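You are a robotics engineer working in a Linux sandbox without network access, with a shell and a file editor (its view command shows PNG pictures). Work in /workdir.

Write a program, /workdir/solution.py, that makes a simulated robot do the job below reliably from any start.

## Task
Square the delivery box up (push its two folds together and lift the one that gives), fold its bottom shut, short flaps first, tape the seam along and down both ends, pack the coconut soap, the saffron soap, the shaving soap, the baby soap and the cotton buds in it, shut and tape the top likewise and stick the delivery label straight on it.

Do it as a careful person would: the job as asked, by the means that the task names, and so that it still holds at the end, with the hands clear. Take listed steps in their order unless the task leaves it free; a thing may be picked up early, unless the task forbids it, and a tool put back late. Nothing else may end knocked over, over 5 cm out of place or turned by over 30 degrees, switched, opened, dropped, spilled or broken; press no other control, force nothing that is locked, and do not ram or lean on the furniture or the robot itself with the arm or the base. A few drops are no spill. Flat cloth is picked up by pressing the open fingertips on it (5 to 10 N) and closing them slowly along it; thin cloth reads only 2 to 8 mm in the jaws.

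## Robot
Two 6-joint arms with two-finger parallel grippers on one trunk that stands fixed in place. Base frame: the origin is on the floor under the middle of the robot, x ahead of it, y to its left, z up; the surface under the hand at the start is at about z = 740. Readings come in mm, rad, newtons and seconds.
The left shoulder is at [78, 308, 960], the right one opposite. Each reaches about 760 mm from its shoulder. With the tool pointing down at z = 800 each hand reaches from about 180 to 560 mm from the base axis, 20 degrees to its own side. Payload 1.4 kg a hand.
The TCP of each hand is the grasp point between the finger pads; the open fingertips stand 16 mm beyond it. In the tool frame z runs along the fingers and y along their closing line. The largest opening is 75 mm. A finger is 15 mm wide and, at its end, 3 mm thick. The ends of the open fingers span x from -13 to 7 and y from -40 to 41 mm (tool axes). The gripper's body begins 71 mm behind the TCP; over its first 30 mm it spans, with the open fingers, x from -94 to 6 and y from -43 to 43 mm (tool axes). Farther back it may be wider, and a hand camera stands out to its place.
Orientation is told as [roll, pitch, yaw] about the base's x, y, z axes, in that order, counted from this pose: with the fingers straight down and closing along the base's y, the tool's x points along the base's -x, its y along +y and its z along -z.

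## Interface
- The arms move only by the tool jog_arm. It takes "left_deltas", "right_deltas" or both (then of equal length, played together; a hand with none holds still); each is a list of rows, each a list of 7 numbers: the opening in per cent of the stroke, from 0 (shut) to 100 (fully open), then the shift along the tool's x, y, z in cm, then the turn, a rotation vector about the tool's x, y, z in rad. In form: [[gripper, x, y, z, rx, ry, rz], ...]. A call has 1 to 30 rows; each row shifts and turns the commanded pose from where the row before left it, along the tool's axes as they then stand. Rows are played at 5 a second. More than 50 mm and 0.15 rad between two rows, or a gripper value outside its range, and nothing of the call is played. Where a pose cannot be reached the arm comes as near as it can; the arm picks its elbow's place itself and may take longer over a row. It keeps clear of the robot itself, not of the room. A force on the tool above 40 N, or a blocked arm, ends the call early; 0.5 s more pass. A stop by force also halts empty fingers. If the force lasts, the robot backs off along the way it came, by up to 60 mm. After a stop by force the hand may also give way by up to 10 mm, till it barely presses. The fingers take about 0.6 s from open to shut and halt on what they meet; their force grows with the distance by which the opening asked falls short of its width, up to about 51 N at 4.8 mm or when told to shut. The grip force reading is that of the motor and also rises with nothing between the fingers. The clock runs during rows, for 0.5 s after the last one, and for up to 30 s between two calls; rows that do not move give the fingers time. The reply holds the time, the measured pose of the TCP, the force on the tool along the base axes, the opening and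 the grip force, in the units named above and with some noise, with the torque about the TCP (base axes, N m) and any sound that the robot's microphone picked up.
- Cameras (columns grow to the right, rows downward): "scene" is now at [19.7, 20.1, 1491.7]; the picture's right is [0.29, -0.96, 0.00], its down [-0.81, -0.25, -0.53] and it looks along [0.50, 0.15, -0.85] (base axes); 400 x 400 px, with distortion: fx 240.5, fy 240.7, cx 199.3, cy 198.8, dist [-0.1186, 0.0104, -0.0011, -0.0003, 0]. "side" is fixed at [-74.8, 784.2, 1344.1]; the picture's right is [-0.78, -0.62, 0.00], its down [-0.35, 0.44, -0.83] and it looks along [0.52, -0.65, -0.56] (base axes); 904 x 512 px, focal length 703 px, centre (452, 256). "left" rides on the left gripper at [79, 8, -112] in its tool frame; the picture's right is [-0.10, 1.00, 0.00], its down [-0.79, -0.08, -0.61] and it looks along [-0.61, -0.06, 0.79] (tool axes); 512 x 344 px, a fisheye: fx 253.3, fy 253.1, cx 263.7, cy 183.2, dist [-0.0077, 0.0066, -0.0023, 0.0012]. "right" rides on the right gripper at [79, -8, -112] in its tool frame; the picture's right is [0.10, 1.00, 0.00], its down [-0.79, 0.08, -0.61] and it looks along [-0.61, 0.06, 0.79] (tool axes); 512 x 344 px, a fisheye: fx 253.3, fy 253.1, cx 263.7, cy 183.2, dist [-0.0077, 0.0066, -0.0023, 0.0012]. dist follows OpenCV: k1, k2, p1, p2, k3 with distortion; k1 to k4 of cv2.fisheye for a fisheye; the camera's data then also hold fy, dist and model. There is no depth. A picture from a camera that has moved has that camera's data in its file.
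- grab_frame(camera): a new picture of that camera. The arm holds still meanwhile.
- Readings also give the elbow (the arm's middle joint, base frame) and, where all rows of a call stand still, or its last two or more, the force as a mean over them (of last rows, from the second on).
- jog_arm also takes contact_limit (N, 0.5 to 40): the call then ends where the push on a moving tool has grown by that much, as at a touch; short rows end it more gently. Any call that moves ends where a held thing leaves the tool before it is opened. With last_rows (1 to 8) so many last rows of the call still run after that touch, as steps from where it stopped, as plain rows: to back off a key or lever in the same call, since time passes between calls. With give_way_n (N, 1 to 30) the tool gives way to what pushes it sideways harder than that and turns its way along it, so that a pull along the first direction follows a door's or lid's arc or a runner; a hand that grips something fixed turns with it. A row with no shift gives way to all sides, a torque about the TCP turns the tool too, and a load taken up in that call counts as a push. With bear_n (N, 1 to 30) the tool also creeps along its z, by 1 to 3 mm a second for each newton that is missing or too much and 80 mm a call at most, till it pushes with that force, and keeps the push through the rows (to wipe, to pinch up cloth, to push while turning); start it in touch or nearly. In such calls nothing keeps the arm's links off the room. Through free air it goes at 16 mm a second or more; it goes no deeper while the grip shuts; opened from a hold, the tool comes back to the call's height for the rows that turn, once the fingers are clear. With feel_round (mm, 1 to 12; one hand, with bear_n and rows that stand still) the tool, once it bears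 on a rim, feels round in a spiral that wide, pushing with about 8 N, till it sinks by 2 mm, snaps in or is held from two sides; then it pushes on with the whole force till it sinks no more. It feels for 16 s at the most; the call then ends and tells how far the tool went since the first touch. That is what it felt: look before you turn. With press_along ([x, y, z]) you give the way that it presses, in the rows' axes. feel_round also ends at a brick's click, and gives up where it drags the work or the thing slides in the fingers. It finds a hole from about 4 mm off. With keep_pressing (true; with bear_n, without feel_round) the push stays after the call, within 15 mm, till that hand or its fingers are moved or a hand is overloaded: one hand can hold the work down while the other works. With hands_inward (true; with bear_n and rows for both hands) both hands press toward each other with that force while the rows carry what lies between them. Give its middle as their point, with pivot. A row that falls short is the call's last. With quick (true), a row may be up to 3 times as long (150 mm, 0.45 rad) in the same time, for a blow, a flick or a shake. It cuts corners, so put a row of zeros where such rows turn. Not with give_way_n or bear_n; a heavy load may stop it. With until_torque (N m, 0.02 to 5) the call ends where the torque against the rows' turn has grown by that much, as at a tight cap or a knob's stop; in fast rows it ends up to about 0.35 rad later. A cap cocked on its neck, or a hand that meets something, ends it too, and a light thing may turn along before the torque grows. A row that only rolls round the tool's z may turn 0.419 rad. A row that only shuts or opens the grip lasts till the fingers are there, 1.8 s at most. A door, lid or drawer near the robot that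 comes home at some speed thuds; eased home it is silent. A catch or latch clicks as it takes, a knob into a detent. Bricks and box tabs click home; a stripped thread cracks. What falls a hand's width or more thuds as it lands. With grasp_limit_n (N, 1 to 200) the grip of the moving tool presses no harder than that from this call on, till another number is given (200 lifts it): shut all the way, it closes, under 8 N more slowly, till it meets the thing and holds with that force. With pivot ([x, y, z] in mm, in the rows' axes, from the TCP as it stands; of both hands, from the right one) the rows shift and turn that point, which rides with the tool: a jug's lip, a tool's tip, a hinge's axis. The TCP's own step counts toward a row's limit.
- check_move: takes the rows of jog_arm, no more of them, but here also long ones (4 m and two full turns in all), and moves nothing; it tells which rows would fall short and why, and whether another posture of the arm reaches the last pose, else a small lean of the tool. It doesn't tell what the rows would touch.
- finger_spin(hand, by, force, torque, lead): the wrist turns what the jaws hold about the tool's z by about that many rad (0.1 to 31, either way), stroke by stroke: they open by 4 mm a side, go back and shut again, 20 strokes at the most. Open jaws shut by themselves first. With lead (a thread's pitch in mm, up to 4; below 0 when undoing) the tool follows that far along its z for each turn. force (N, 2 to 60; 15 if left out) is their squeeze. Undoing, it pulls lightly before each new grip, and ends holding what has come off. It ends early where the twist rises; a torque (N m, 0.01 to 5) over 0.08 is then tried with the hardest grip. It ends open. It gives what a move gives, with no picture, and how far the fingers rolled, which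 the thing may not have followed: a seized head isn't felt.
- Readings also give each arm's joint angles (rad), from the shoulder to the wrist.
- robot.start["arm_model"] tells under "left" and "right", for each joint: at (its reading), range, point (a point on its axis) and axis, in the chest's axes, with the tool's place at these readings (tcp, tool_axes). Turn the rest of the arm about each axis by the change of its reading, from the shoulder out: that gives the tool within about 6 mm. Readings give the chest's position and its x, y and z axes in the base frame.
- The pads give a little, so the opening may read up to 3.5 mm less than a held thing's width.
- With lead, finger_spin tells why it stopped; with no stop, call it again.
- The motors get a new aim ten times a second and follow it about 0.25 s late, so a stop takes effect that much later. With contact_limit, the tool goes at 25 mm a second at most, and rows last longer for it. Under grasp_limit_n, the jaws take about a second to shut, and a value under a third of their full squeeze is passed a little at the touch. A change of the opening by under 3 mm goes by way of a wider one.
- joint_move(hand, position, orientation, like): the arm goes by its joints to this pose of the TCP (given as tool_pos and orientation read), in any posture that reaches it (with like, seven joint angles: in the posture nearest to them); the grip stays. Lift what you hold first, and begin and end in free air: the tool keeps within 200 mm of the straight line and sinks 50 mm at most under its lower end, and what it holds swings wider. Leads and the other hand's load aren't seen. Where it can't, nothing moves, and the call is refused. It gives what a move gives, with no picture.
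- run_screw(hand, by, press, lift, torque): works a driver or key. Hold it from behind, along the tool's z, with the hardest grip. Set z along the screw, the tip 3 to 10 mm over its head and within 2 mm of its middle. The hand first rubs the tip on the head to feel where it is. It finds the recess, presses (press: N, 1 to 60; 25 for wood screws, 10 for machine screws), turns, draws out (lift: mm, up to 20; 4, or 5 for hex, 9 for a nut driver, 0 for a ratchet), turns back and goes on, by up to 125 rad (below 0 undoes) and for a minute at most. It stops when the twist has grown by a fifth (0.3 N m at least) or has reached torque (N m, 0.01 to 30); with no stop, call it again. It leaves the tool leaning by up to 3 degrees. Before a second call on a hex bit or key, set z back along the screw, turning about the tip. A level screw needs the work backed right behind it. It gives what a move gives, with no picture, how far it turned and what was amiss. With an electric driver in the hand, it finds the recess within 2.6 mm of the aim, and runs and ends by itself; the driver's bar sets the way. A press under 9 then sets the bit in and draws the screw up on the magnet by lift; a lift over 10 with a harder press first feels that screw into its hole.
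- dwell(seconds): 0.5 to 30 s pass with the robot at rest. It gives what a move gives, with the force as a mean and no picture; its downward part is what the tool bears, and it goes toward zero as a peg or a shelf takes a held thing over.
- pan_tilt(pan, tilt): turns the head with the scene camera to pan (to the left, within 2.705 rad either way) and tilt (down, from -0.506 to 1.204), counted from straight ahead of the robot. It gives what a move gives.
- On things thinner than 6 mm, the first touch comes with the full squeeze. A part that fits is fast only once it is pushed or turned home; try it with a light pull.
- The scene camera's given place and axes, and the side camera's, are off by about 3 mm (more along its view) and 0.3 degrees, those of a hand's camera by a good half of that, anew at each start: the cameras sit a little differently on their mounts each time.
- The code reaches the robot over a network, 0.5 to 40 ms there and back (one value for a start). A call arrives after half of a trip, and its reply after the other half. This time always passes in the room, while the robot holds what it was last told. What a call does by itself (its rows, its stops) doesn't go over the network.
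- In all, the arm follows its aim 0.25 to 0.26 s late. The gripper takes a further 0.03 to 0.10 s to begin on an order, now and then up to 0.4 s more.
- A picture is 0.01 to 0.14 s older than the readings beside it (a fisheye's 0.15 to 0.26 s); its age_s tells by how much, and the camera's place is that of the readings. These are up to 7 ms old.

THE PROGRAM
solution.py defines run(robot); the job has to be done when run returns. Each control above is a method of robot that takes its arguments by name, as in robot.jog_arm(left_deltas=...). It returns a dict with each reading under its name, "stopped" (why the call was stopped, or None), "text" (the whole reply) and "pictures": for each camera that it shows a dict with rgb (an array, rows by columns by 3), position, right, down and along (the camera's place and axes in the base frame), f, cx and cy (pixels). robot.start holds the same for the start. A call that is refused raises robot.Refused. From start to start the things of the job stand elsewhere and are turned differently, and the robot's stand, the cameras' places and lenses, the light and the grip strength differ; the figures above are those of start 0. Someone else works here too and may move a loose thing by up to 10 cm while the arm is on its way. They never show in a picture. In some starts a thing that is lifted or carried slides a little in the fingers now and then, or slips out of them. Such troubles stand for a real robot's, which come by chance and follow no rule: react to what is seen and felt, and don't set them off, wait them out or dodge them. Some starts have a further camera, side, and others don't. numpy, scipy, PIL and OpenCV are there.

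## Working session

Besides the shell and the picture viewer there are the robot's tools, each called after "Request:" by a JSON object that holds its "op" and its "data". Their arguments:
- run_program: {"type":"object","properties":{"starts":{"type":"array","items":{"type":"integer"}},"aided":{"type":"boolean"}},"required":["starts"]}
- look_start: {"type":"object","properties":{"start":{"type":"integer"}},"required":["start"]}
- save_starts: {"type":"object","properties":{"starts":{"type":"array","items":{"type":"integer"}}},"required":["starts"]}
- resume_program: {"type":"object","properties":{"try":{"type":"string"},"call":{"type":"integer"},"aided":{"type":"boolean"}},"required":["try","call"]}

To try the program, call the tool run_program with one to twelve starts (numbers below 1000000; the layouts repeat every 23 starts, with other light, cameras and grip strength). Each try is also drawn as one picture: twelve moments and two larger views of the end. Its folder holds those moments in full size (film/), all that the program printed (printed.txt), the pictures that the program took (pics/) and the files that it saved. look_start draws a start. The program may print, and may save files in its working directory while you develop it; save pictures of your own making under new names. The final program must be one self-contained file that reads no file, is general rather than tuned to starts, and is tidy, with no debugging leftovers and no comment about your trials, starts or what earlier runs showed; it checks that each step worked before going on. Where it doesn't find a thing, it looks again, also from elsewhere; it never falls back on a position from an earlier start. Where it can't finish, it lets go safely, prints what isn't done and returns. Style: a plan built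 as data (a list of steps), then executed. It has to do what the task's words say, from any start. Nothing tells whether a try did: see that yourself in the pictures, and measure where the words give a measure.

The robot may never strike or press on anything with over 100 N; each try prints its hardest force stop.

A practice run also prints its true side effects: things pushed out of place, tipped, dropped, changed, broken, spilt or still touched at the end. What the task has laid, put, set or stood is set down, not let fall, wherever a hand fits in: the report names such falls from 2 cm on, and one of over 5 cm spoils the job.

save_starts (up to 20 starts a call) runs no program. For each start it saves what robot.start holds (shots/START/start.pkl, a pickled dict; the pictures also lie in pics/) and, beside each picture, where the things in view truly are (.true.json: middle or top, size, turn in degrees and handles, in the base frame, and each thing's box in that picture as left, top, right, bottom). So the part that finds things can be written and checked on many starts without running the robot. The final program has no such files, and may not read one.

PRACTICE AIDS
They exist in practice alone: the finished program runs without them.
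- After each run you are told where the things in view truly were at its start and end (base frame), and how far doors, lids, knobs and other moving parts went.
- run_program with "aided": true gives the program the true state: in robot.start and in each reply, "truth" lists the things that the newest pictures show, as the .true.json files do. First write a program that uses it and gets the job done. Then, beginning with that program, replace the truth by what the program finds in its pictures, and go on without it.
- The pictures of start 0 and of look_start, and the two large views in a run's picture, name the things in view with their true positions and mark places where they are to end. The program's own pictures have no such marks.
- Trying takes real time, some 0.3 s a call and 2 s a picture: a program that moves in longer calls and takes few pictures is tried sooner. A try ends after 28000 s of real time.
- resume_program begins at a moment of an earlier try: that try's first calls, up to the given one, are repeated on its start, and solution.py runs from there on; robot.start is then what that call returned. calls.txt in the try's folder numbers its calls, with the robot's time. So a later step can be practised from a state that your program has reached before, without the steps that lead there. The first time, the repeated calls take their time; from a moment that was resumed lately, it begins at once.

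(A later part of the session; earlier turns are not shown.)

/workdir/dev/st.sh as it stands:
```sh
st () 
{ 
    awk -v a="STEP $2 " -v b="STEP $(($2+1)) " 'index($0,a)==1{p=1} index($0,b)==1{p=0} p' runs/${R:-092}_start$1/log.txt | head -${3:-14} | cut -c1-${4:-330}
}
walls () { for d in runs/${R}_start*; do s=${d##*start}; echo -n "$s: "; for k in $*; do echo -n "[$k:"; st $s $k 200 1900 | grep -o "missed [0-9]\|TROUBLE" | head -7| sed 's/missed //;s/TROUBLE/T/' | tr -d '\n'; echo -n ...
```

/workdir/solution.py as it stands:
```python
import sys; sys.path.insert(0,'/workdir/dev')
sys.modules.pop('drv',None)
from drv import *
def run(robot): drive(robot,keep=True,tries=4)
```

Request:
{"op": "run_program", "data": {"starts": [138,143,144,147,148,150,151,152,155,157,158,160]}}

```text
start 138: the program ran to its end; ended at 780 s after 384 calls; force stops 0; side effects: order gun is still touched; picture: runs/115_start138/film.png
truly, at the start (base frame, mm): delivery box middle [358.0, 175.0, 742.0], turned -89.0 degrees; coconut soap middle [277.0, 392.0, 766.0], turned -56.0 degrees; delivery box inside top [313.0, 174.0, 813.0], turned -89.0 degrees; saffron soap middle [357.0, 453.0, 766.0], turned -81.0 degrees; shaving soap middle [365.0, 361.0, 760.0], turned 25.0 degrees; baby soap middle [513.0, 462.0, 764.0], turned 101.0 degrees; cotton buds middle [598.0, 399.0, 762.0], turned 103.0 degrees; delivery label middle [360.0, -126.0, 815.0], turned -88.0 degrees; delivery box back bottom flap middle [273.0, 34.0, 751.0], turned to 0.0 degrees (shut 90.0, open 0.0); delivery box back wall middle [359.0, 35.0, 751.0], turned to 178.0 degrees (shut 90.0, open 0.0); delivery box front bottom flap middle [271.0, 174.0, 742.0], turned to 0.0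 degrees (shut 90.0, open 0.0); display hook middle [352.0, 542.0, 751.0], turned -87.0 degrees; delivery box left bottom flap middle [275.0, 204.0, 748.0], turned to 0.0 degrees (shut 90.0, open 0.0); delivery box back top flap middle [446.0, 36.0, 751.0], turned to 0.0 degrees (shut 90.0, open 0.0); delivery box left wall middle [357.0, 205.0, 748.0], turned to 2.0 degrees (shut 90.0, open 0.0); label feeder middle [398.0, -125.0, 777.0], turned -88.0 degrees
truly, at the end (base frame, mm): delivery box middle [411.0, 87.0, 861.0], turned 9.0 degrees; coconut soap middle [269.0, 487.0, 766.0], turned -87.0 degrees; delivery box inside top [400.0, 158.0, 906.0], turned 9.0 degrees; saffron soap middle [364.0, 485.0, 766.0], turned 5.0 degrees; shaving soap middle [505.0, 366.0, 760.0], turned -74.0 degrees; baby soap middle [513.0, 462.0, 764.0], turned 101.0 degrees; cotton buds middle [598.0, 399.0, 762.0], turned 103.0 degrees; delivery label middle [360.0, -126.0, 815.0], turned -88.0 degrees; red tape gun middle [485.0, 168.0, 1143.0], turned 2.0 degrees; delivery box back bottom flap middle [396.0, 201.0, 934.0], turned to 52.7 degrees (shut 90.0, open 0.0); delivery box left bottom flap middle [336.0, 147.0, 910.0], turned to 87.9 degrees (shut 90.0, open 0.0); delivery box back wall middle [391.0, 229.0, 861.0], turned to 91.3 degrees (shut 90.0, open 0.0); delivery box front bottom flap middle [406.0, 115.0, 934.0], turned to 53.0 degrees (shut 90.0, open 0.0); delivery box left wall middle [301.0, 142.0, 861.0], turned to 88.7 degrees (shut 90.0, open 0.0); delivery box right bottom flap middle [466.0, 169.0, 910.0], turned to 87.9 degrees (shut 90.0, open 0.0); delivery box back top flap middle [392.0, 229.0, 775.0], turned to 0.8 degrees (shut 90.0, open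 0.0)
truly, parts that move: delivery box back bottom flap turns from 90 (shut) to 0 (open) degrees: 0 at the start, -1.6 to 90.3 on the way, 52.7 at the end; delivery box back wall turns from 90 (shut) to 0 (open) degrees: 178 at the start, 45 to 178 on the way, 91.3 at the end; delivery box front bottom flap turns from 90 (shut) to 0 (open) degrees: 0 at the start, 0 to 90.3 on the way, 53 at the end; delivery box left bottom flap turns from 90 (shut) to 0 (open) degrees: 0 at the start, 0 to 143.1 on the way, 87.9 at the end; delivery box back top flap turns from 90 (shut) to 0 (open) degrees: 0 at the start, -0.8 to 0.8 on the way, 0.8 at the end; delivery box left wall turns from 90 (shut) to 0 (open) degrees: 2 at the start, 2 to 135 on the way, 88.7 at the end; delivery box left top flap turns from 90 (shut) to 0 (open) degrees: 0 at the start, 0 to 0.2 on the way, 0.2 at the end; delivery box front top flap turns from 90 (shut) to 0 (open) degrees: 0 at the start, -0.7 to 1.5 on the way, -0.7 at the end
FAILED step 7 call 384:

start 143: the program ran to its end; ended at 314 s after 186 calls; force stops 0; side effects: order baby is still touched; picture: runs/115_start143/film.png
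truly, at the start (base frame, mm): delivery box middle [307.0, 164.0, 742.0], turned -93.0 degrees; coconut soap middle [260.0, 342.0, 766.0], turned 88.0 degrees; delivery box inside top [262.0, 166.0, 813.0], turned -93.0 degrees; saffron soap middle [519.0, 413.0, 766.0], turned -18.0 degrees; shaving soap middle [389.0, 353.0, 760.0], turned 97.0 degrees; baby soap middle [497.0, 189.0, 764.0], turned 84.0 degrees; cotton buds middle [505.0, 324.0, 762.0], turned 47.0 degrees; delivery label middle [219.0, -145.0, 815.0], turned -89.0 degrees; delivery box back wall middle [300.0, 24.0, 751.0], turned to 178.0 degrees (shut 90.0, open 0.0); delivery box back bottom flap middle [214.0, 28.0, 751.0], turned to 0.0 degrees (shut 90.0, open 0.0); delivery box back top flap middle [387.0, 20.0, 751.0], turned to 0.0 degrees (shut 90.0, open 0.0); label feeder middle [257.0, -144.0, 777.0], turned -89.0 degrees; display hook middle [302.0, 492.0, 751.0], turned -87.0 degrees; delivery box front bottom flap middle [220.0, 168.0, 742.0], turned to 0.0 degrees (shut 90.0, open 0.0); delivery box left bottom flap middle [226.0, 198.0, 748.0], turned to 0.0 degrees (shut 90.0, open 0.0); delivery box left wall middle [308.0, 194.0, 748.0], turned to 2.0 degrees (shut 90.0, open 0.0)
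truly, at the end (base frame, mm): delivery box middle [307.0, 164.0, 742.0], turned -93.0 degrees; coconut soap middle [260.0, 342.0, 766.0], turned 88.0 degrees; delivery box inside top [262.0, 166.0, 813.0], turned -93.0 degrees; saffron soap middle [519.0, 413.0, 766.0], turned -18.0 degrees; shaving soap middle [427.0, 386.0, 760.0], turned 124.0 degrees; baby soap middle [552.0, 263.0, 821.0], turned 69.0 degrees; cotton buds middle [523.0, 276.0, 762.0], turned 50.0 degrees; delivery label middle [231.0, -172.0, 815.0], turned -94.0 degrees; delivery box leaflet middle [687.0, 259.0, 873.0], turned -94.0 degrees; delivery box left top flap middle [390.0, 190.0, 748.0], turned to 0.0 degrees (shut 90.0, open 0.0); delivery box front top flap middle [393.0, 160.0, 742.0], turned to 0.0 degrees (shut 90.0, open 0.0); square upright middle [505.0, 525.0, 828.0], turned -90.0 degrees; delivery box left wall middle [308.0, 194.0, 748.0], turned to 2.0 degrees (shut 90.0, open 0.0); red price ticket middle [415.0, 485.0, 755.0], turned -87.0 degrees; pink face cloth middle [331.0, -471.0, 760.0], its own corners [[265.0, -403.0, 748.0], [256.0, -530.0, 744.0], [408.0, -547.0, 745.0], [409.0, -369.0, 743.0]], 33% lying open; upright holder middle [505.0, 555.0, 755.0], turned -90.0 degrees
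truly, parts that move: delivery box back wall turns from 90 (shut) to 0 (open) degrees: 178 at the start, 178 to 178 on the way, 178 at the end; delivery box back bottom flap turns from 90 (shut) to 0 (open) degrees: 0 at the start, 0 to 0 on the way, 0 at the end; delivery box back top flap turns from 90 (shut) to 0 (open) degrees: 0 at the start, 0 to 0 on the way, 0 at the end; delivery box front bottom flap turns from 90 (shut) to 0 (open) degrees: 0 at the start, 0 to 0 on the way, 0 at the end; delivery box left bottom flap turns from 90 (shut) to 0 (open) degrees: 0 at the start, 0 to 0 on the way, 0 at the end; delivery box left wall turns from 90 (shut) to 0 (open) degrees: 2 at the start, 2 to 2 on the way, 2 at the end; delivery box front top flap turns from 90 (shut) to 0 (open) degrees: 0 at the start, 0 to 0 on the way, 0 at the end; delivery box left top flap turns from 90 (shut) to 0 (open) degrees: 0 at the start, 0 to 0 on the way, 0 at the end
FAILED step 2 call 186:

start 144: the program ran to its end; ended at 1863 s after 1145 calls; force stops 1, the hardest at 40 N; side effects: none; picture: runs/115_start144/film.png
truly, at the start (base frame, mm): delivery box middle [465.0, 90.0, 742.0], turned -86.0 degrees; coconut soap middle [461.0, 246.0, 766.0], turned 20.0 degrees; delivery box inside top [420.0, 87.0, 813.0], turned -86.0 degrees; saffron soap middle [621.0, 308.0, 766.0], turned 115.0 degrees; shaving soap middle [473.0, 330.0, 760.0], turned 120.0 degrees; baby soap middle [661.0, 202.0, 764.0], turned -60.0 degrees; cotton buds middle [734.0, 313.0, 762.0], turned 89.0 degrees; delivery label middle [538.0, -210.0, 815.0], turned -96.0 degrees; delivery box back bottom flap middle [388.0, -55.0, 751.0], turned to 0.0 degrees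 (shut 90.0, open 0.0); delivery box front bottom flap middle [379.0, 84.0, 742.0], turned to 0.0 degrees (shut 90.0, open 0.0); delivery box left bottom flap middle [381.0, 115.0, 748.0], turned to 0.0 degrees (shut 90.0, open 0.0); delivery box back wall middle [474.0, -50.0, 751.0], turned to 178.0 degrees (shut 90.0, open 0.0); delivery box left wall middle [463.0, 120.0, 748.0], turned to 2.0 degrees (shut 90.0, open 0.0); cross bar middle [440.0, 760.0, 752.0], turned -89.0 degrees; display hook middle [502.0, 559.0, 751.0], turned -88.0 degrees; display hook middle [502.0, 504.0, 751.0], turned -92.0 degrees
truly, at the end (base frame, mm): delivery box middle [456.0, -2.0, 792.0], turned 173.0 degrees; coconut soap middle [407.0, 29.0, 773.0], turned -11.0 degrees; delivery box inside top [464.0, 70.0, 748.0], turned 173.0 degrees; saffron soap middle [421.0, 128.0, 773.0], turned -4.0 degrees; shaving soap middle [513.0, 90.0, 767.0], turned -9.0 degrees; baby soap middle [414.0, 77.0, 771.0], turned -7.0 degrees; cotton buds middle [512.0, 38.0, 769.0], turned -7.0 degrees; delivery label middle [462.0, 35.0, 845.0], turned -97.0 degrees; pink face cloth middle [531.0, -521.0, 760.0], its own corners [[466.0, -453.0, 748.0], [457.0, -580.0, 744.0], [609.0, -597.0, 745.0], [609.0, -419.0, 743.0]], 33% lying open; display hook middle [502.0, 504.0, 751.0], turned -92.0 degrees; display hook middle [502.0, 559.0, 751.0], turned -88.0 degrees; display hook middle [502.0, 442.0, 751.0], turned -87.0 degrees; cross bar middle [440.0, 760.0, 752.0], turned -89.0 degrees; header sign middle [498.0, 760.0, 778.0], turned -91.0 degrees
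truly, parts that move: delivery box back bottom flap turns from 90 (shut) to 0 (open) degrees: 0 at the start, -0.4 to 90.3 on the way, 90 at the end; delivery box front bottom flap turns from 90 (shut) to 0 (open) degrees: 0 at the start, 0 to 90.3 on the way, 90 at the end; delivery box left bottom flap turns from 90 (shut) to 0 (open) degrees: 0 at the start, 0 to 139.3 on the way, 89.7 at the end; delivery box back wall turns from 90 (shut) to 0 (open) degrees: 178 at the start, 45 to 178 on the way, 90.4 at the end; delivery box left wall turns from 90 (shut) to 0 (open) degrees: 2 at the start, 2 to 135 on the way, 89.6 at the end; delivery box left top flap turns from 90 (shut) to 0 (open) degrees: 0 at the start, 0 to 122.7 on the way, 89.9 at the end; delivery box front top flap turns from 90 (shut) to 0 (open) degrees: 0 at the start, -1.8 to 90.3 on the way, 90.2 at the end; delivery box back top flap turns from 90 (shut) to 0 (open) degrees: 0 at the start, -1.3 to 90.3 on the way, 90 at the end
done 1145 1863

start 147: the program ran to its end; ended at 1845 s after 1132 calls; force stops 0; side effects: none; picture: runs/115_start147/film.png
truly, at the start (base frame, mm): delivery box middle [312.0, 64.0, 742.0], turned -78.0 degrees; coconut soap middle [274.0, 240.0, 766.0], turned -108.0 degrees; delivery box inside top [268.0, 54.0, 813.0], turned -78.0 degrees; saffron soap middle [363.0, 229.0, 766.0], turned 80.0 degrees; shaving soap middle [527.0, 27.0, 760.0], turned 174.0 degrees; baby soap middle [465.0, 234.0, 764.0], turned 142.0 degrees; cotton buds middle [535.0, 114.0, 762.0], turned 97.0 degrees; delivery label middle [312.0, -307.0, 815.0], turned -114.0 degrees; delivery box back bottom flap middle [257.0, -91.0, 751.0],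 turned to 0.0 degrees (shut 90.0, open 0.0); delivery box back wall middle [342.0, -73.0, 751.0], turned to 178.0 degrees (shut 90.0, open 0.0); delivery box right bottom flap middle [267.0, -120.0, 744.0], turned to -0.0 degrees (shut 90.0, open 0.0); display hook middle [302.0, 342.0, 751.0], turned -87.0 degrees; delivery box right wall middle [348.0, -103.0, 744.0], turned to 2.0 degrees (shut 90.0, open 0.0); delivery box front bottom flap middle [227.0, 45.0, 742.0], turned to 0.0 degrees (shut 90.0, open 0.0); delivery box left bottom flap middle [225.0, 75.0, 748.0], turned to 0.0 degrees (shut 90.0, open 0.0); delivery box left wall middle [305.0, 93.0, 748.0], turned to 2.0 degrees (shut 90.0, open 0.0)
truly, at the end (base frame, mm): delivery box middle [436.0, 176.0, 792.0], turned -3.0 degrees; coconut soap middle [381.0, 56.0, 773.0], turned -6.0 degrees; delivery box inside top [432.0, 104.0, 748.0], turned -3.0 degrees; saffron soap middle [387.0, 157.0, 773.0], turned 178.0 degrees; shaving soap middle [481.0, 129.0, 767.0], turned -4.0 degrees; baby soap middle [383.0, 105.0, 771.0], turned 176.0 degrees; cotton buds middle [481.0, 75.0, 769.0], turned 176.0 degrees; delivery label middle [438.0, 143.0, 845.0], turned -91.0 degrees; display hook middle [302.0, 459.0, 751.0], turned -88.0 degrees; header sign middle [298.0, 660.0, 778.0], turned -91.0 degrees; cross bar middle [240.0, 660.0, 752.0], turned -89.0 degrees; pink face cloth middle [331.0, -621.0, 760.0], its own corners [[266.0, -553.0, 748.0], [257.0, -680.0, 744.0], [409.0, -697.0, 745.0], [409.0, -519.0, 743.0]], 33% lying open; display hook middle [302.0, 404.0, 751.0], turned -92.0 degrees; thumb nut middle [415.0, 460.0, 747.0], turned -90.0 degrees; display hook middle [302.0, 342.0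, 751.0], turned -87.0 degrees; label feeder middle [346.0, -322.0, 777.0], turned -114.0 degrees
truly, parts that move: delivery box back bottom flap turns from 90 (shut) to 0 (open) degrees: 0 at the start, -1.3 to 90.3 on the way, 90 at the end; delivery box back wall turns from 90 (shut) to 0 (open) degrees: 178 at the start, 45 to 178 on the way, 90.7 at the end; delivery box right bottom flap turns from 90 (shut) to 0 (open) degrees: -0 at the start, -1.2 to 142.3 on the way, 89.7 at the end; delivery box right wall turns from 90 (shut) to 0 (open) degrees: 2 at the start, 2 to 135 on the way, 89.3 at the end; delivery box front bottom flap turns from 90 (shut) to 0 (open) degrees: 0 at the start, 0 to 90.3 on the way, 90 at the end; delivery box left bottom flap turns from 90 (shut) to 0 (open) degrees: 0 at the start, 0 to 143.8 on the way, 89.7 at the end; delivery box left wall turns from 90 (shut) to 0 (open) degrees: 2 at the start, 2 to 135 on the way, 89.3 at the end; delivery box left top flap turns from 90 (shut) to 0 (open) degrees: 0 at the start, 0 to 120.4 on the way, 89.8 at the end
done 1132 1845

start 148: the program ran to its end; ended at 1562 s after 910 calls; force stops 0; side effects: none; picture: runs/115_start148/film.png
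truly, at the start (base frame, mm): delivery box middle [402.0, 87.0, 742.0], turned -91.0 degrees; coconut soap middle [417.0, 260.0, 766.0], turned 170.0 degrees; delivery box inside top [357.0, 88.0, 813.0], turned -91.0 degrees; saffron soap middle [532.0, 393.0, 766.0], turned 111.0 degrees; shaving soap middle [291.0, 264.0, 760.0], turned 147.0 degrees; baby soap middle [511.0, 242.0, 764.0], turned -62.0 degrees; cotton buds middle [576.0, 264.0, 762.0], turned -91.0 degrees; delivery label middle [309.0, -257.0, 815.0], turned -101.0 degrees; delivery box back bottom flap middle [313.0, -51.0, 751.0], turned to 0.0 degrees (shut 90.0, open 0.0); delivery box front bottom flap middle [316.0, 89.0, 742.0], turned to 0.0 degrees (shut 90.0, open 0.0); delivery box back wall middle [399.0, -53.0, 751.0], turned to 178.0 degrees (shut 90.0, open 0.0); delivery box left bottom flap middle [320.0, 119.0, 748.0], turned to 0.0 degrees (shut 90.0, open 0.0); display hook middle [352.0, 442.0, 751.0], turned -87.0 degrees; delivery box left wall middle [403.0, 117.0, 748.0], turned to 2.0 degrees (shut 90.0, open 0.0); display hook middle [352.0, 504.0, 751.0], turned -92.0 degrees; red price ticket middle [465.0, 435.0, 755.0], turned -87.0 degrees
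truly, at the end (base frame, mm): delivery box middle [399.0, 29.0, 792.0], turned 174.0 degrees; coconut soap middle [346.0, 54.0, 773.0], turned 172.0 degrees; delivery box inside top [406.0, 100.0, 748.0], turned 174.0 degrees; saffron soap middle [360.0, 156.0, 773.0], turned 176.0 degrees; shaving soap middle [451.0, 121.0, 767.0], turned -6.0 degrees; baby soap middle [352.0, 104.0, 771.0], turned -6.0 degrees; cotton buds middle [450.0, 66.0, 769.0], turned 174.0 degrees; delivery label middle [404.0, 65.0, 845.0], turned -95.0 degrees; pink face cloth middle [381.0, -521.0, 760.0], its own corners [[316.0, -453.0, 748.0], [307.0, -580.0, 744.0], [459.0, -597.0, 745.0], [459.0, -419.0, 743.0]], 33% lying open; display hook middle [352.0, 504.0, 751.0], turned -92.0 degrees; display hook middle [352.0, 559.0, 751.0], turned -88.0 degrees; display hook middle [352.0, 442.0, 751.0], turned -87.0 degrees; thumb nut middle [465.0, 505.0, 747.0], turned -90.0 degrees; thumb nut middle [465.0, 560.0, 747.0], turned -90.0 degrees; header sign middle [348.0, 760.0, 778.0], turned -91.0 degrees; red price ticket middle [465.0, 435.0, 755.0], turned -87.0 degrees
truly, parts that move: delivery box back bottom flap turns from 90 (shut) to 0 (open) degrees: 0 at the start, -1.6 to 90.3 on the way, 90 at the end; delivery box front bottom flap turns from 90 (shut) to 0 (open) degrees: 0 at the start, 0 to 90.3 on the way, 90 at the end; delivery box back wall turns from 90 (shut) to 0 (open) degrees: 178 at the start, 45 to 178 on the way, 90.8 at the end; delivery box left bottom flap turns from 90 (shut) to 0 (open) degrees: 0 at the start, 0 to 144.7 on the way, 89.7 at the end; delivery box left wall turns from 90 (shut) to 0 (open) degrees: 2 at the start, 2 to 135 on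 the way, 89.2 at the end; delivery box back top flap turns from 90 (shut) to 0 (open) degrees: 0 at the start, 0 to 90.3 on the way, 89.8 at the end; delivery box front top flap turns from 90 (shut) to 0 (open) degrees: 0 at the start, -1.7 to 90.3 on the way, 90.3 at the end; delivery box left top flap turns from 90 (shut) to 0 (open) degrees: 0 at the start, 0 to 123 on the way, 89.9 at the end
done 910 1562

start 150: the program ran to its end; ended at 1710 s after 989 calls; force stops 0; side effects: none; picture: runs/115_start150/film.png
truly, at the start (base frame, mm): delivery box middle [410.0, 150.0, 742.0], turned -90.0 degrees; coconut soap middle [274.0, 317.0, 766.0], turned -174.0 degrees; delivery box inside top [365.0, 150.0, 813.0], turned -90.0 degrees; saffron soap middle [327.0, 389.0, 766.0], turned 160.0 degrees; shaving soap middle [458.0, 298.0, 760.0], turned 34.0 degrees; baby soap middle [546.0, 274.0, 764.0], turned -6.0 degrees; cotton buds middle [491.0, 387.0, 762.0], turned 168.0 degrees; delivery label middle [313.0, -185.0, 815.0], turned -90.0 degrees; delivery box back bottom flap middle [324.0, 10.0, 751.0], turned to 0.0 degrees (shut 90.0, open 0.0); delivery box back wall middle [410.0, 10.0, 751.0], turned to 178.0 degrees (shut 90.0, open 0.0); delivery box front bottom flap middle [324.0, 150.0, 742.0], turned to 0.0 degrees (shut 90.0, open 0.0); delivery box left bottom flap middle [328.0, 180.0, 748.0], turned to 0.0 degrees (shut 90.0, open 0.0); label feeder middle [351.0, -185.0, 777.0], turned -90.0 degrees; delivery box left wall middle [410.0, 180.0, 748.0], turned to 2.0 degrees (shut 90.0, open 0.0); delivery box back top flap middle [496.0, 10.0, 751.0], turned to 0.0 degrees (shut 90.0, open 0.0); delivery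 box front top flap middle [496.0, 150.0, 742.0], turned to 0.0 degrees (shut 90.0, open 0.0)
truly, at the end (base frame, mm): delivery box middle [419.0, 68.0, 792.0], turned -178.0 degrees; coconut soap middle [465.0, 190.0, 773.0], turned 0.0 degrees; delivery box inside top [416.0, 140.0, 748.0], turned -178.0 degrees; saffron soap middle [467.0, 88.0, 773.0], turned 2.0 degrees; shaving soap middle [372.0, 112.0, 767.0], turned 2.0 degrees; baby soap middle [467.0, 142.0, 771.0], turned -178.0 degrees; cotton buds middle [366.0, 166.0, 769.0], turned -178.0 degrees; delivery label middle [420.0, 104.0, 845.0], turned -88.0 degrees; pink face cloth middle [381.0, -471.0, 760.0], its own corners [[315.0, -403.0, 748.0], [306.0, -530.0, 744.0], [458.0, -547.0, 745.0], [459.0, -369.0, 743.0]], 33% lying open; display hook middle [352.0, 492.0, 751.0], turned -87.0 degrees; display hook middle [352.0, 553.0, 751.0], turned -92.0 degrees; display hook middle [352.0, 609.0, 751.0], turned -88.0 degrees; red price ticket middle [465.0, 485.0, 755.0], turned -87.0 degrees; thumb nut middle [465.0, 555.0, 747.0], turned -90.0 degrees; thumb nut middle [465.0, 610.0, 747.0], turned -90.0 degrees; square upright middle [555.0, 525.0, 828.0], turned -90.0 degrees
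truly, parts that move: delivery box back bottom flap turns from 90 (shut) to 0 (open) degrees: 0 at the start, -1.4 to 90.3 on the way, 90 at the end; delivery box back wall turns from 90 (shut) to 0 (open) degrees: 178 at the start, 45 to 178 on the way, 90.8 at the end; delivery box front bottom flap turns from 90 (shut) to 0 (open) degrees: 0 at the start, 0 to 90.3 on the way, 90 at the end; delivery box left bottom flap turns from 90 (shut) to 0 (open) degrees: 0 at the start, 0 to 143.1 on the way, 89.7 at the end; delivery box left wall turns from 90 (shut) to 0 (open) degrees: 2 at the start, 2 to 135 on the way, 89.2 at the end; delivery box back top flap turns from 90 (shut) to 0 (open) degrees: 0 at the start, -1.7 to 90.3 on the way, 89.8 at the end; delivery box front top flap turns from 90 (shut) to 0 (open) degrees: 0 at the start, -0.3 to 90.3 on the way, 90.2 at the end; delivery box left top flap turns from 90 (shut) to 0 (open) degrees: 0 at the start, 0 to 117.4 on the way, 89.9 at the end
done 989 1710

start 151: the program ran to its end; ended at 1778 s after 1053 calls; force stops 0; side effects: none; picture: runs/115_start151/film.png
truly, at the start (base frame, mm): coconut soap middle [473.0, 356.0, 766.0], turned 163.0 degrees; delivery box inside top [424.0, 124.0, 813.0], turned -84.0 degrees; saffron soap middle [639.0, 263.0, 766.0], turned -99.0 degrees; shaving soap middle [709.0, 292.0, 760.0], turned -136.0 degrees; baby soap middle [624.0, 160.0, 764.0], turned 101.0 degrees; cotton buds middle [710.0, 372.0, 762.0], turned 177.0 degrees; delivery label middle [503.0, -238.0, 815.0], turned -115.0 degrees; delivery box back bottom flap middle [396.0, -19.0, 751.0], turned to 0.0 degrees (shut 90.0, open 0.0); delivery box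 right bottom flap middle [403.0, -49.0, 744.0], turned to -0.0 degrees (shut 90.0, open 0.0); delivery box left bottom flap middle [383.0, 151.0, 748.0], turned to 0.0 degrees (shut 90.0, open 0.0); delivery box front bottom flap middle [382.0, 120.0, 742.0], turned to 0.0 degrees (shut 90.0, open 0.0); delivery box back wall middle [482.0, -10.0, 751.0], turned to 178.0 degrees (shut 90.0, open 0.0); delivery box left wall middle [465.0, 159.0, 748.0], turned to 2.0 degrees (shut 90.0, open 0.0); delivery box right wall middle [485.0, -41.0, 744.0], turned to 2.0 degrees (shut 90.0, open 0.0); display hook middle [502.0, 442.0, 751.0], turned -87.0 degrees; delivery box left top flap middle [547.0, 167.0, 748.0], turned to 0.0 degrees (shut 90.0, open 0.0)
truly, at the end (base frame, mm): delivery box middle [447.0, 8.0, 792.0], turned 174.0 degrees; coconut soap middle [511.0, 122.0, 773.0], turned -8.0 degrees; delivery box inside top [454.0, 80.0, 748.0], turned 174.0 degrees; saffron soap middle [497.0, 21.0, 773.0], turned 174.0 degrees; shaving soap middle [407.0, 57.0, 767.0], turned -5.0 degrees; baby soap middle [505.0, 72.0, 771.0], turned 175.0 degrees; cotton buds middle [406.0, 111.0, 769.0], turned 175.0 degrees; delivery label middle [452.0, 43.0, 845.0], turned -97.0 degrees; pink face cloth middle [531.0, -521.0, 760.0], its own corners [[466.0, -453.0, 748.0], [457.0, -580.0, 744.0], [609.0, -597.0, 745.0], [609.0, -419.0, 743.0]], 33% lying open; display hook middle [502.0, 504.0, 751.0], turned -92.0 degrees; display hook middle [502.0, 559.0, 751.0], turned -88.0 degrees; display hook middle [502.0, 442.0, 751.0], turned -87.0 degrees; cross bar middle [440.0, 760.0, 752.0], turned -89.0 degrees
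truly, parts that move: delivery box back bottom flap turns from 90 (shut) to 0 (open) degrees: 0 at the start, 0 to 90.3 on the way, 90 at the end; delivery box right bottom flap turns from 90 (shut) to 0 (open) degrees: -0 at the start, -0 to 137.2 on the way, 89.7 at the end; delivery box left bottom flap turns from 90 (shut) to 0 (open) degrees: 0 at the start, 0 to 141.4 on the way, 89.7 at the end; delivery box front bottom flap turns from 90 (shut) to 0 (open) degrees: 0 at the start, 0 to 90.3 on the way, 90 at the end; delivery box back wall turns from 90 (shut) to 0 (open) degrees: 178 at the start, 45 to 178 on the way, 90.3 at the end; delivery box left wall turns from 90 (shut) to 0 (open) degrees: 2 at the start, 2 to 135 on the way, 89.7 at the end; delivery box right wall turns from 90 (shut) to 0 (open) degrees: 2 at the start, 2 to 135 on the way, 89.7 at the end; delivery box left top flap turns from 90 (shut) to 0 (open) degrees: 0 at the start, 0 to 122.4 on the way, 89.8 at the end
done 1053 1778

start 152: the program ran to its end; ended at 1609 s after 926 calls; force stops 0; side effects: none; picture: runs/115_start152/film.png
truly, at the start (base frame, mm): delivery box middle [428.0, 110.0, 742.0], turned -92.0 degrees; coconut soap middle [414.0, 269.0, 766.0], turned 80.0 degrees; delivery box inside top [383.0, 111.0, 813.0], turned -92.0 degrees; saffron soap middle [472.0, 354.0, 766.0], turned 178.0 degrees; shaving soap middle [482.0, 278.0, 760.0], turned 126.0 degrees; baby soap middle [572.0, 323.0, 764.0], turned -74.0 degrees; cotton buds middle [629.0, 98.0, 762.0], turned 109.0 degrees; delivery label middle [380.0, -233.0, 815.0], turned -72.0 degrees; delivery box back bottom flap middle [338.0, -28.0, 751.0], turned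 to 0.0 degrees (shut 90.0, open 0.0); delivery box left bottom flap middle [346.0, 142.0, 748.0], turned to 0.0 degrees (shut 90.0, open 0.0); delivery box back wall middle [424.0, -30.0, 751.0], turned to 178.0 degrees (shut 90.0, open 0.0); delivery box front bottom flap middle [342.0, 112.0, 742.0], turned to 0.0 degrees (shut 90.0, open 0.0); delivery box left wall middle [429.0, 140.0, 748.0], turned to 2.0 degrees (shut 90.0, open 0.0); label feeder middle [416.0, -221.0, 777.0], turned -72.0 degrees; display hook middle [402.0, 442.0, 751.0], turned -87.0 degrees; delivery box back top flap middle [510.0, -33.0, 751.0], turned to 0.0 degrees (shut 90.0, open 0.0)
truly, at the end (base frame, mm): delivery box middle [418.0, 42.0, 792.0], turned 176.0 degrees; coconut soap middle [476.0, 159.0, 773.0], turned 174.0 degrees; delivery box inside top [423.0, 113.0, 748.0], turned 176.0 degrees; saffron soap middle [470.0, 58.0, 773.0], turned -2.0 degrees; shaving soap middle [376.0, 91.0, 767.0], turned 179.0 degrees; baby soap middle [473.0, 110.0, 771.0], turned -4.0 degrees; cotton buds middle [374.0, 143.0, 769.0], turned -3.0 degrees; delivery label middle [422.0, 78.0, 845.0], turned -94.0 degrees; pink face cloth middle [431.0, -521.0, 760.0], its own corners [[366.0, -453.0, 748.0], [357.0, -580.0, 744.0], [509.0, -597.0, 745.0], [509.0, -419.0, 743.0]], 33% lying open; display hook middle [402.0, 504.0, 751.0], turned -92.0 degrees; display hook middle [402.0, 559.0, 751.0], turned -88.0 degrees; display hook middle [402.0, 442.0, 751.0], turned -87.0 degrees; cross bar middle [340.0, 760.0, 752.0], turned -89.0 degrees; header sign middle [398.0, 760.0, 778.0], turned -91.0 degrees; thumb nut middle [515.0, 505.0, 747.0], turned -90.0 degrees; thumb nut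 middle [515.0, 560.0, 747.0], turned -90.0 degrees
truly, parts that move: delivery box back bottom flap turns from 90 (shut) to 0 (open) degrees: 0 at the start, 0 to 90.3 on the way, 90 at the end; delivery box left bottom flap turns from 90 (shut) to 0 (open) degrees: 0 at the start, 0 to 140.1 on the way, 89.7 at the end; delivery box back wall turns from 90 (shut) to 0 (open) degrees: 178 at the start, 45 to 178 on the way, 90.5 at the end; delivery box front bottom flap turns from 90 (shut) to 0 (open) degrees: 0 at the start, -3.6 to 90.3 on the way, 90 at the end; delivery box left wall turns from 90 (shut) to 0 (open) degrees: 2 at the start, 2 to 135 on the way, 89.5 at the end; delivery box back top flap turns from 90 (shut) to 0 (open) degrees: 0 at the start, -2.2 to 90.3 on the way, 90 at the end; delivery box left top flap turns from 90 (shut) to 0 (open) degrees: 0 at the start, 0 to 121.2 on the way, 89.9 at the end; delivery box front top flap turns from 90 (shut) to 0 (open) degrees: 0 at the start, -1.7 to 90.3 on the way, 90.2 at the end
done 926 1609

start 155: the program ran to its end; ended at 1285 s after 768 calls; force stops 0; side effects: order baby is still touched; picture: runs/115_start155/film.png
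truly, at the start (base frame, mm): delivery box middle [410.0, 150.0, 742.0], turned -90.0 degrees; coconut soap middle [256.0, 247.0, 766.0], turned -77.0 degrees; delivery box inside top [365.0, 150.0, 813.0], turned -90.0 degrees; saffron soap middle [413.0, 339.0, 766.0], turned -84.0 degrees; shaving soap middle [573.0, 131.0, 760.0], turned -145.0 degrees; baby soap middle [557.0, 419.0, 764.0], turned 158.0 degrees; cotton buds middle [565.0, 296.0, 762.0], turned 86.0 degrees; delivery label middle [313.0, -185.0, 815.0], turned -90.0 degrees; delivery box back bottom flap middle [324.0, 10.0, 751.0], turned to 0.0 degrees (shut 90.0, open 0.0); delivery box back wall middle [410.0, 10.0, 751.0], turned to 178.0 degrees (shut 90.0, open 0.0); delivery box front bottom flap middle [324.0, 150.0, 742.0], turned to 0.0 degrees (shut 90.0, open 0.0); delivery box left bottom flap middle [328.0, 180.0, 748.0], turned to 0.0 degrees (shut 90.0, open 0.0); label feeder middle [351.0, -185.0, 777.0], turned -90.0 degrees; delivery box left wall middle [410.0, 180.0, 748.0], turned to 2.0 degrees (shut 90.0, open 0.0); delivery box back top flap middle [496.0, 10.0, 751.0], turned to 0.0 degrees (shut 90.0, open 0.0); display hook middle [352.0, 492.0, 751.0], turned -87.0 degrees
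truly, at the end (base frame, mm): delivery box middle [321.0, 136.0, 792.0], turned 70.0 degrees; coconut soap middle [368.0, 178.0, 773.0], turned -115.0 degrees; delivery box inside top [388.0, 112.0, 748.0], turned 70.0 degrees; saffron soap middle [444.0, 146.0, 773.0], turned -115.0 degrees; shaving soap middle [399.0, 66.0, 767.0], turned -109.0 degrees; baby soap middle [392.0, 147.0, 827.0], turned -115.0 degrees; cotton buds middle [565.0, 296.0, 762.0], turned 86.0 degrees; delivery label middle [313.0, -185.0, 815.0], turned -90.0 degrees; delivery box right top flap middle [423.0, 211.0, 875.0], turned to 0.3 degrees (shut 90.0, open 0.0); delivery box front top flap middle [321.0, 136.0, 879.0], turned to 0.5 degrees (shut 90.0, open 0.0); delivery box right wall middle [424.0, 211.0, 792.0], turned to 87.3 degrees (shut 90.0, open 0.0); delivery box back top flap middle [457.0, 94.0, 879.0], turned to 1.1 degrees (shut 90.0, open 0.0); delivery box back wall middle [458.0, 94.0, 792.0], turned to 92.7 degrees (shut 90.0, open 0.0); delivery box right bottom flap middle [413.0, 177.0, 745.0], turned to 89.7 degrees (shut 90.0, open 0.0); delivery box front bottom flap middle [354.0, 124.0, 742.0], turned to 90.0 degrees (shut 90.0, open 0.0); delivery box back bottom flap middle [424.0, 106.0, 742.0], turned to 90.0 degrees (shut 90.0, open 0.0)
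truly, parts that move: delivery box back bottom flap turns from 90 (shut) to 0 (open) degrees: 0 at the start, -1.6 to 90.3 on the way, 90 at the end; delivery box back wall turns from 90 (shut) to 0 (open) degrees: 178 at the start, 45 to 178 on the way, 92.7 at the end; delivery box front bottom flap turns from 90 (shut) to 0 (open) degrees: 0 at the start, 0 to 90.3 on the way, 90 at the end; delivery box left bottom flap turns from 90 (shut) to 0 (open) degrees: 0 at the start, 0 to 142.9 on the way, 89.7 at the end; delivery box left wall turns from 90 (shut) to 0 (open) degrees: 2 at the start, 2 to 135 on the way, 87.3 at the end; delivery box back top flap turns from 90 (shut) to 0 (open) degrees: 0 at the start, -1.5 to 1.4 on the way, 1.1 at the end; delivery box left top flap turns from 90 (shut) to 0 (open) degrees: 0 at the start, 0 to 1.3 on the way, 1.1 at the end; delivery box front top flap turns from 90 (shut) to 0 (open) degrees: 0 at the start, -1.6 to 2.2 on the way, 0.5 at the end
FAILED step 16 call 768:

start 157: the program ran to its end; ended at 1816 s after 1066 calls; force stops 0; side effects: none; picture: runs/115_start157/film.png
truly, at the start (base frame, mm): delivery box middle [513.0, 171.0, 742.0], turned -73.0 degrees; coconut soap middle [429.0, 468.0, 766.0], turned -85.0 degrees; delivery box inside top [470.0, 158.0, 814.0], turned -73.0 degrees; saffron soap middle [455.0, 369.0, 766.0], turned 79.0 degrees; shaving soap middle [608.0, 447.0, 760.0], turned 49.0 degrees; baby soap middle [507.0, 457.0, 764.0], turned -159.0 degrees; cotton buds middle [686.0, 249.0, 762.0], turned -96.0 degrees; delivery label middle [426.0, -172.0, 815.0], turned -102.0 degrees; delivery box back bottom flap middle [471.0, 13.0,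 750.0], turned to 0.0 degrees (shut 90.0, open 0.0); delivery box front bottom flap middle [430.0, 147.0, 742.0], turned to 0.0 degrees (shut 90.0, open 0.0); delivery box left bottom flap middle [426.0, 177.0, 748.0], turned to 0.0 degrees (shut 90.0, open 0.0); label feeder middle [463.0, -180.0, 777.0], turned -102.0 degrees; delivery box back wall middle [553.0, 37.0, 750.0], turned to 178.0 degrees (shut 90.0, open 0.0); delivery box left wall middle [504.0, 200.0, 748.0], turned to 2.0 degrees (shut 90.0, open 0.0); display hook middle [452.0, 542.0, 751.0], turned -87.0 degrees; display hook middle [452.0, 603.0, 751.0], turned -92.0 degrees
truly, at the end (base frame, mm): delivery box middle [418.0, 208.0, 792.0], turned 0.0 degrees; coconut soap middle [470.0, 184.0, 773.0], turned 178.0 degrees; delivery box inside top [418.0, 136.0, 748.0], turned 0.0 degrees; saffron soap middle [469.0, 83.0, 773.0], turned 1.0 degrees; shaving soap middle [374.0, 108.0, 767.0], turned 0.0 degrees; baby soap middle [469.0, 138.0, 771.0], turned -1.0 degrees; cotton buds middle [368.0, 163.0, 769.0], turned -1.0 degrees; delivery label middle [422.0, 172.0, 845.0], turned -90.0 degrees; display hook middle [452.0, 542.0, 751.0], turned -87.0 degrees; pink face cloth middle [481.0, -421.0, 760.0], its own corners [[415.0, -353.0, 748.0], [406.0, -480.0, 744.0], [558.0, -497.0, 745.0], [559.0, -319.0, 743.0]], 33% lying open; display hook middle [452.0, 603.0, 751.0], turned -92.0 degrees; display hook middle [452.0, 659.0, 751.0], turned -88.0 degrees; delivery box front top flap middle [418.0, 172.0, 843.0], turned to 90.2 degrees (shut 90.0, open 0.0); delivery box left top flap middle [353.0, 136.0, 839.0], turned to 89.9 degrees (shut 90.0, open 0.0); red price ticket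 middle [565.0, 535.0, 755.0], turned -87.0 degrees; thumb nut middle [565.0, 605.0, 747.0], turned -90.0 degrees
truly, parts that move: delivery box back bottom flap turns from 90 (shut) to 0 (open) degrees: 0 at the start, -1.4 to 90.3 on the way, 90 at the end; delivery box front bottom flap turns from 90 (shut) to 0 (open) degrees: 0 at the start, 0 to 90.3 on the way, 90 at the end; delivery box left bottom flap turns from 90 (shut) to 0 (open) degrees: 0 at the start, 0 to 143.8 on the way, 89.7 at the end; delivery box back wall turns from 90 (shut) to 0 (open) degrees: 178 at the start, 45 to 178 on the way, 90.8 at the end; delivery box left wall turns from 90 (shut) to 0 (open) degrees: 2 at the start, 2 to 135 on the way, 89.2 at the end; delivery box left top flap turns from 90 (shut) to 0 (open) degrees: 0 at the start, 0 to 124.1 on the way, 89.9 at the end; delivery box front top flap turns from 90 (shut) to 0 (open) degrees: 0 at the start, -1.7 to 90.3 on the way, 90.2 at the end; delivery box back top flap turns from 90 (shut) to 0 (open) degrees: 0.1 at the start, -0.7 to 90.3 on the way, 89.8 at the end
done 1066 1816

start 158: the program ran to its end; ended at 1865 s after 1088 calls; force stops 0; side effects: none; picture: runs/115_start158/film.png
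truly, at the start (base frame, mm): delivery box middle [438.0, 61.0, 742.0], turned -90.0 degrees; coconut soap middle [514.0, 236.0, 766.0], turned -64.0 degrees; delivery box inside top [393.0, 61.0, 813.0], turned -90.0 degrees; saffron soap middle [394.0, 216.0, 766.0], turned -34.0 degrees; shaving soap middle [699.0, 341.0, 760.0], turned 79.0 degrees; baby soap middle [621.0, 70.0, 764.0], turned 67.0 degrees; cotton buds middle [652.0, 242.0, 762.0], turned -93.0 degrees; delivery label middle [456.0, -301.0, 815.0], turned -77.0 degrees; delivery box back bottom flap middle [352.0, -79.0, 751.0], turned to 0.0 degrees (shut 90.0, open 0.0); delivery box right bottom flap middle [356.0, -109.0, 744.0], turned to -0.0 degrees (shut 90.0, open 0.0); delivery box back wall middle [438.0, -79.0, 751.0], turned to 178.0 degrees (shut 90.0, open 0.0); delivery box right wall middle [438.0, -109.0, 744.0], turned to 2.0 degrees (shut 90.0, open 0.0); delivery box front bottom flap middle [351.0, 61.0, 742.0], turned to 0.0 degrees (shut 90.0, open 0.0); delivery box left bottom flap middle [355.0, 91.0, 748.0], turned to 0.0 degrees (shut 90.0, open 0.0); delivery box left wall middle [437.0, 91.0, 748.0], turned to 2.0 degrees (shut 90.0, open 0.0); delivery box back top flap middle [524.0, -79.0, 751.0], turned to 0.0 degrees (shut 90.0, open 0.0)
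truly, at the end (base frame, mm): delivery box middle [417.0, 20.0, 792.0], turned 172.0 degrees; coconut soap middle [481.0, 134.0, 773.0], turned 171.0 degrees; delivery box inside top [427.0, 91.0, 748.0], turned 172.0 degrees; saffron soap middle [472.0, 43.0, 773.0], turned 173.0 degrees; shaving soap middle [377.0, 78.0, 767.0], turned 168.0 degrees; baby soap middle [477.0, 86.0, 771.0], turned 172.0 degrees; cotton buds middle [379.0, 128.0, 769.0], turned 169.0 degrees; delivery label middle [422.0, 54.0, 845.0], turned -97.0 degrees; display hook middle [452.0, 509.0, 751.0], turned -88.0 degrees; pink face cloth middle [481.0, -571.0, 760.0], its own corners [[415.0, -503.0, 748.0], [406.0, -630.0, 744.0], [558.0, -647.0, 745.0], [559.0, -469.0, 743.0]], 33% lying open; cross bar middle [390.0, 710.0, 752.0], turned -89.0 degrees; display hook middle [452.0, 453.0, 751.0], turned -92.0 degrees; header sign middle [448.0, 710.0, 778.0], turned -91.0 degrees; display hook middle [452.0, 392.0, 751.0], turned -87.0 degrees; label feeder middle [493.0, -292.0, 777.0], turned -77.0 degrees; thumb nut middle [565.0, 510.0, 747.0], turned -90.0 degrees
truly, parts that move: delivery box back bottom flap turns from 90 (shut) to 0 (open) degrees: 0 at the start, 0 to 90.3 on the way, 90 at the end; delivery box right bottom flap turns from 90 (shut) to 0 (open) degrees: -0 at the start, -0 to 140.3 on the way, 89.7 at the end; delivery box back wall turns from 90 (shut) to 0 (open) degrees: 178 at the start, 45 to 178 on the way, 90.8 at the end; delivery box right wall turns from 90 (shut) to 0 (open) degrees: 2 at the start, 2 to 135 on the way, 89.2 at the end; delivery box front bottom flap turns from 90 (shut) to 0 (open) degrees: 0 at the start, -2.1 to 90.3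 on the way, 90 at the end; delivery box left bottom flap turns from 90 (shut) to 0 (open) degrees: 0 at the start, 0 to 142.1 on the way, 89.7 at the end; delivery box left wall turns from 90 (shut) to 0 (open) degrees: 2 at the start, 2 to 135 on the way, 89.2 at the end; delivery box back top flap turns from 90 (shut) to 0 (open) degrees: 0 at the start, -0.6 to 90.3 on the way, 90.1 at the end
done 1088 1865

start 160: the program ran to its end; ended at 1261 s after 752 calls; force stops 0; side effects: hook was pushed out of place; order buds is still touched; picture: runs/115_start160/film.png
truly, at the start (base frame, mm): delivery box middle [504.0, 97.0, 742.0], turned -90.0 degrees; coconut soap middle [384.0, 378.0, 766.0], turned 27.0 degrees; delivery box inside top [460.0, 97.0, 813.0], turned -90.0 degrees; saffron soap middle [499.0, 268.0, 766.0], turned 88.0 degrees; shaving soap middle [411.0, 297.0, 760.0], turned -120.0 degrees; baby soap middle [669.0, 244.0, 764.0], turned -116.0 degrees; cotton buds middle [674.0, 98.0, 762.0], turned 150.0 degrees; delivery label middle [383.0, -209.0, 815.0], turned -89.0 degrees; delivery box back bottom flap middle [419.0, -43.0, 751.0], turned to 0.0 degrees (shut 90.0, open 0.0); delivery box front bottom flap middle [418.0, 97.0, 742.0], turned to 0.0 degrees (shut 90.0, open 0.0); delivery box left bottom flap middle [422.0, 127.0, 748.0], turned to 0.0 degrees (shut 90.0, open 0.0); cross bar middle [390.0, 760.0, 752.0], turned -89.0 degrees; label feeder middle [421.0, -208.0, 777.0], turned -89.0 degrees; display hook middle [452.0, 559.0, 751.0], turned -88.0 degrees; delivery box back wall middle [505.0, -43.0, 751.0], turned to 178.0 degrees (shut 90.0, open 0.0); header sign middle [448.0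, 760.0, 778.0], turned -91.0 degrees
truly, at the end (base frame, mm): delivery box middle [357.0, 114.0, 792.0], turned 69.0 degrees; delivery box inside top [424.0, 88.0, 748.0], turned 69.0 degrees; saffron soap middle [491.0, 116.0, 773.0], turned -111.0 degrees; shaving soap middle [433.0, 41.0, 767.0], turned 69.0 degrees; baby soap middle [438.0, 138.0, 771.0], turned -112.0 degrees; cotton buds middle [504.0, 375.0, 826.0], turned 123.0 degrees; delivery label middle [383.0, -209.0, 815.0], turned -89.0 degrees; display hook middle [446.0, 417.0, 747.0], turned -26.0 degrees; red price ticket middle [565.0, 435.0, 755.0], turned -87.0 degrees; display hook middle [452.0, 503.0, 751.0], turned -92.0 degrees; thumb nut middle [565.0, 505.0, 747.0], turned -90.0 degrees; square upright middle [655.0, 475.0, 828.0], turned -90.0 degrees; display hook middle [452.0, 559.0, 751.0], turned -88.0 degrees; delivery box right top flap middle [460.0, 184.0, 875.0], turned to 0.2 degrees (shut 90.0, open 0.0); delivery box right wall middle [460.0, 184.0, 792.0], turned to 89.7 degrees (shut 90.0, open 0.0); upright holder middle [655.0, 505.0, 755.0], turned -90.0 degrees
truly, parts that move: delivery box back bottom flap turns from 90 (shut) to 0 (open) degrees: 0 at the start, -1.7 to 90.3 on the way, 90 at the end; delivery box front bottom flap turns from 90 (shut) to 0 (open) degrees: 0 at the start, 0 to 90.3 on the way, 90.1 at the end; delivery box left bottom flap turns from 90 (shut) to 0 (open) degrees: 0 at the start, 0 to 144.4 on the way, 89.7 at the end; delivery box back wall turns from 90 (shut) to 0 (open) degrees: 178 at the start, 45 to 178 on the way, 90.3 at the end; delivery box left wall turns from 90 (shut) to 0 (open) degrees: 2 at the start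, 2 to 135 on the way, 89.7 at the end; delivery box left top flap turns from 90 (shut) to 0 (open) degrees: 0 at the start, 0 to 0.3 on the way, 0.3 at the end; delivery box front top flap turns from 90 (shut) to 0 (open) degrees: 0 at the start, -1.7 to 2.3 on the way, 0.1 at the end; delivery box back top flap turns from 90 (shut) to 0 (open) degrees: 0 at the start, -2 to 1.2 on the way, 0.9 at the end
FAILED step 17 call 752:
```

```bash
cd /workdir; python3 dev/build.py; . dev/st.sh; R=115; walls 7 10 21 24; grep -h "FAILED" runs/115_*/log.txt | cut -c1-200
```

```text
3115 lines; unused [] undefined [] long 0
138: [7:TTTT] [10:] [21:] [24:]  troubles: 4
143: [7:] [10:] [21:] [24:]  troubles: 4
144: [7:0] [10:0] [21:0] [24:10]  troubles: 2
147: [7:0] [10:1T110] [21:0] [24:112]  troubles: 1
148: [7:0] [10:0] [21:0] [24:111]  troubles: 0
150: [7:0] [10:0] [21:0] [24:112]  troubles: 0
151: [7:0] [10:0] [21:0] [24:111]  troubles: 3
152: [7:0] [10:0] [21:0] [24:0]  troubles: 1
155: [7:0] [10:10] [21:] [24:]  troubles: 4
157: [7:0] [10:10] [21:0] [24:112]  troubles: 0
158: [7:0] [10:110] [21:0] [24:0]  troubles: 3
160: [7:0] [10:0] [21:] [24:]  troubles: 4
138   292 TROUBLE no free way for the right arm tape_end:370 ready_to_tape:346 put_gun_back:236 lay_gun_down:232 leave_gun:189 look_anew:51 watch_box:138 stand_back:134 travel:371 route:332 rou
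138   355 TROUBLE the right hand cannot reach its goal tape_end:375 up_the_far_end:385 travel:370 
138   370 TROUBLE the right hand cannot reach its goal tape_end:375 up_the_far_end:385 travel:370 
138   384 TROUBLE the right hand cannot reach its goal tape_end:375 up_the_far_end:385 travel:370 
143   156 TROUBLE the baby soap met something on its way down make_room:141 clear_away:132 move_packet:216 put_aside:225 set_down:131 
143   166 TROUBLE the baby soap met something on its way down recover:249 put_aside:225 set_down:131 
143   176 TROUBLE the baby soap met something on its way down recover:249 put_aside:225 set_down:131 
143   186 TROUBLE the baby soap met something on its way down recover:249 put_aside:225 set_down:131 
144  ! 631 jog_arm stopped in row 2 (left hand): the force on the tool passed its limit at 40 N (the readings are from after the stop) 
144   632 TROUBLE stopped in row 2 (left hand): the force on the tool passed its limit at 40 N (the readings are from after the stop); the commanded pose is now the measured one pack:368 reach_
144   737 TROUBLE something holds a hand back pack:368 reach_for:97 choose:355 move_packet:214 reach_for:106 arrive:257 
147  ! 432 jog_arm stopped in row 28 (right hand): the arm was blocked 
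147   434 TROUBLE stopped in row 28 (right hand): the arm was blocked; the commanded pose is now the measured one tape_end:375 down_the_near_end:436 follow:242 play:201 
151   611 TROUBLE the cotton buds cannot be moved to a free place pack:368 reach_for:97 choose:355 move_packet:214 reach_for:97 choose:211 
151   625 TROUBLE the cotton buds cannot be moved to a free place pack:368 reach_for:97 choose:355 move_packet:214 reach_for:97 choose:211 
151   639 TROUBLE the cotton buds cannot be moved to a free place pack:368 reach_for:97 choose:355 move_packet:214 reach_for:97 choose:211 
152   137 TROUBLE the flat box does not slide square_box:156 slide_flat_box:72 
155   602 TROUBLE the baby soap met something on its way down pack:377 set_down:131 
155   658 TROUBLE the baby soap met something on its way down pack:377 set_down:131 
155   710 TROUBLE the baby soap met something on its way down pack:377 set_down:131 
155   768 TROUBLE the baby soap met something on its way down pack:377 set_down:131 
157  ! 1037 jog_arm stopped in row 5 (left hand): the held thing left the tool 
158   83 TROUBLE the shaving soap cannot be moved to a free place make_room:141 clear_away:132 move_packet:214 reach_for:97 choose:211 
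158   527 TROUBLE the shaving soap cannot be moved to a free place pack:368 reach_for:97 choose:355 move_packet:214 reach_for:97 choose:211 
158   571 TROUBLE the left hand cannot reach [715. 379. 766.] pack:368 reach_for:97 choose:355 move_packet:214 reach_for:106 arrive:254 follow:235 order:122 
160   657 TROUBLE the left hand cannot reach [669. 106. 768.] pack:368 reach_for:97 choose:355 move_packet:214 reach_for:106 arrive:254 follow:235 order:122 
160   683 TROUBLE the left hand cannot reach [669. 107. 768.] pack:368 reach_for:97 choose:355 move_packet:214 reach_for:106 arrive:254 follow:235 order:122 
160   709 TROUBLE the left hand cannot reach [665. 109. 768.] pack:368 reach_for:97 choose:355 move_packet:214 reach_for:106 arrive:254 follow:235 order:122 
160   752 TROUBLE the cotton buds met something on its way down pack:368 reach_for:97 choose:355 move_packet:216 put_aside:225 set_down:131 
FAILED step 7 call 384: Trouble('the right hand cannot reach its goal') attempt:261 tape_end:375 up_the_far_end:385 travel:370 
FAILED step 2 call 186: Trouble('the baby soap met something on its way down') attempt:260 recover:249 put_aside:225 set_down:131 
FAILED step 16 call 768: Trouble('the baby soap met something on its way down') attempt:261 pack:377 set_down:131 
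FAILED step 17 call 752: Trouble('the cotton buds met something on its way down') attempt:261 pack:368 reach_for:97 choose:355 move_packet:216 put_aside:225 set_down:131 
```

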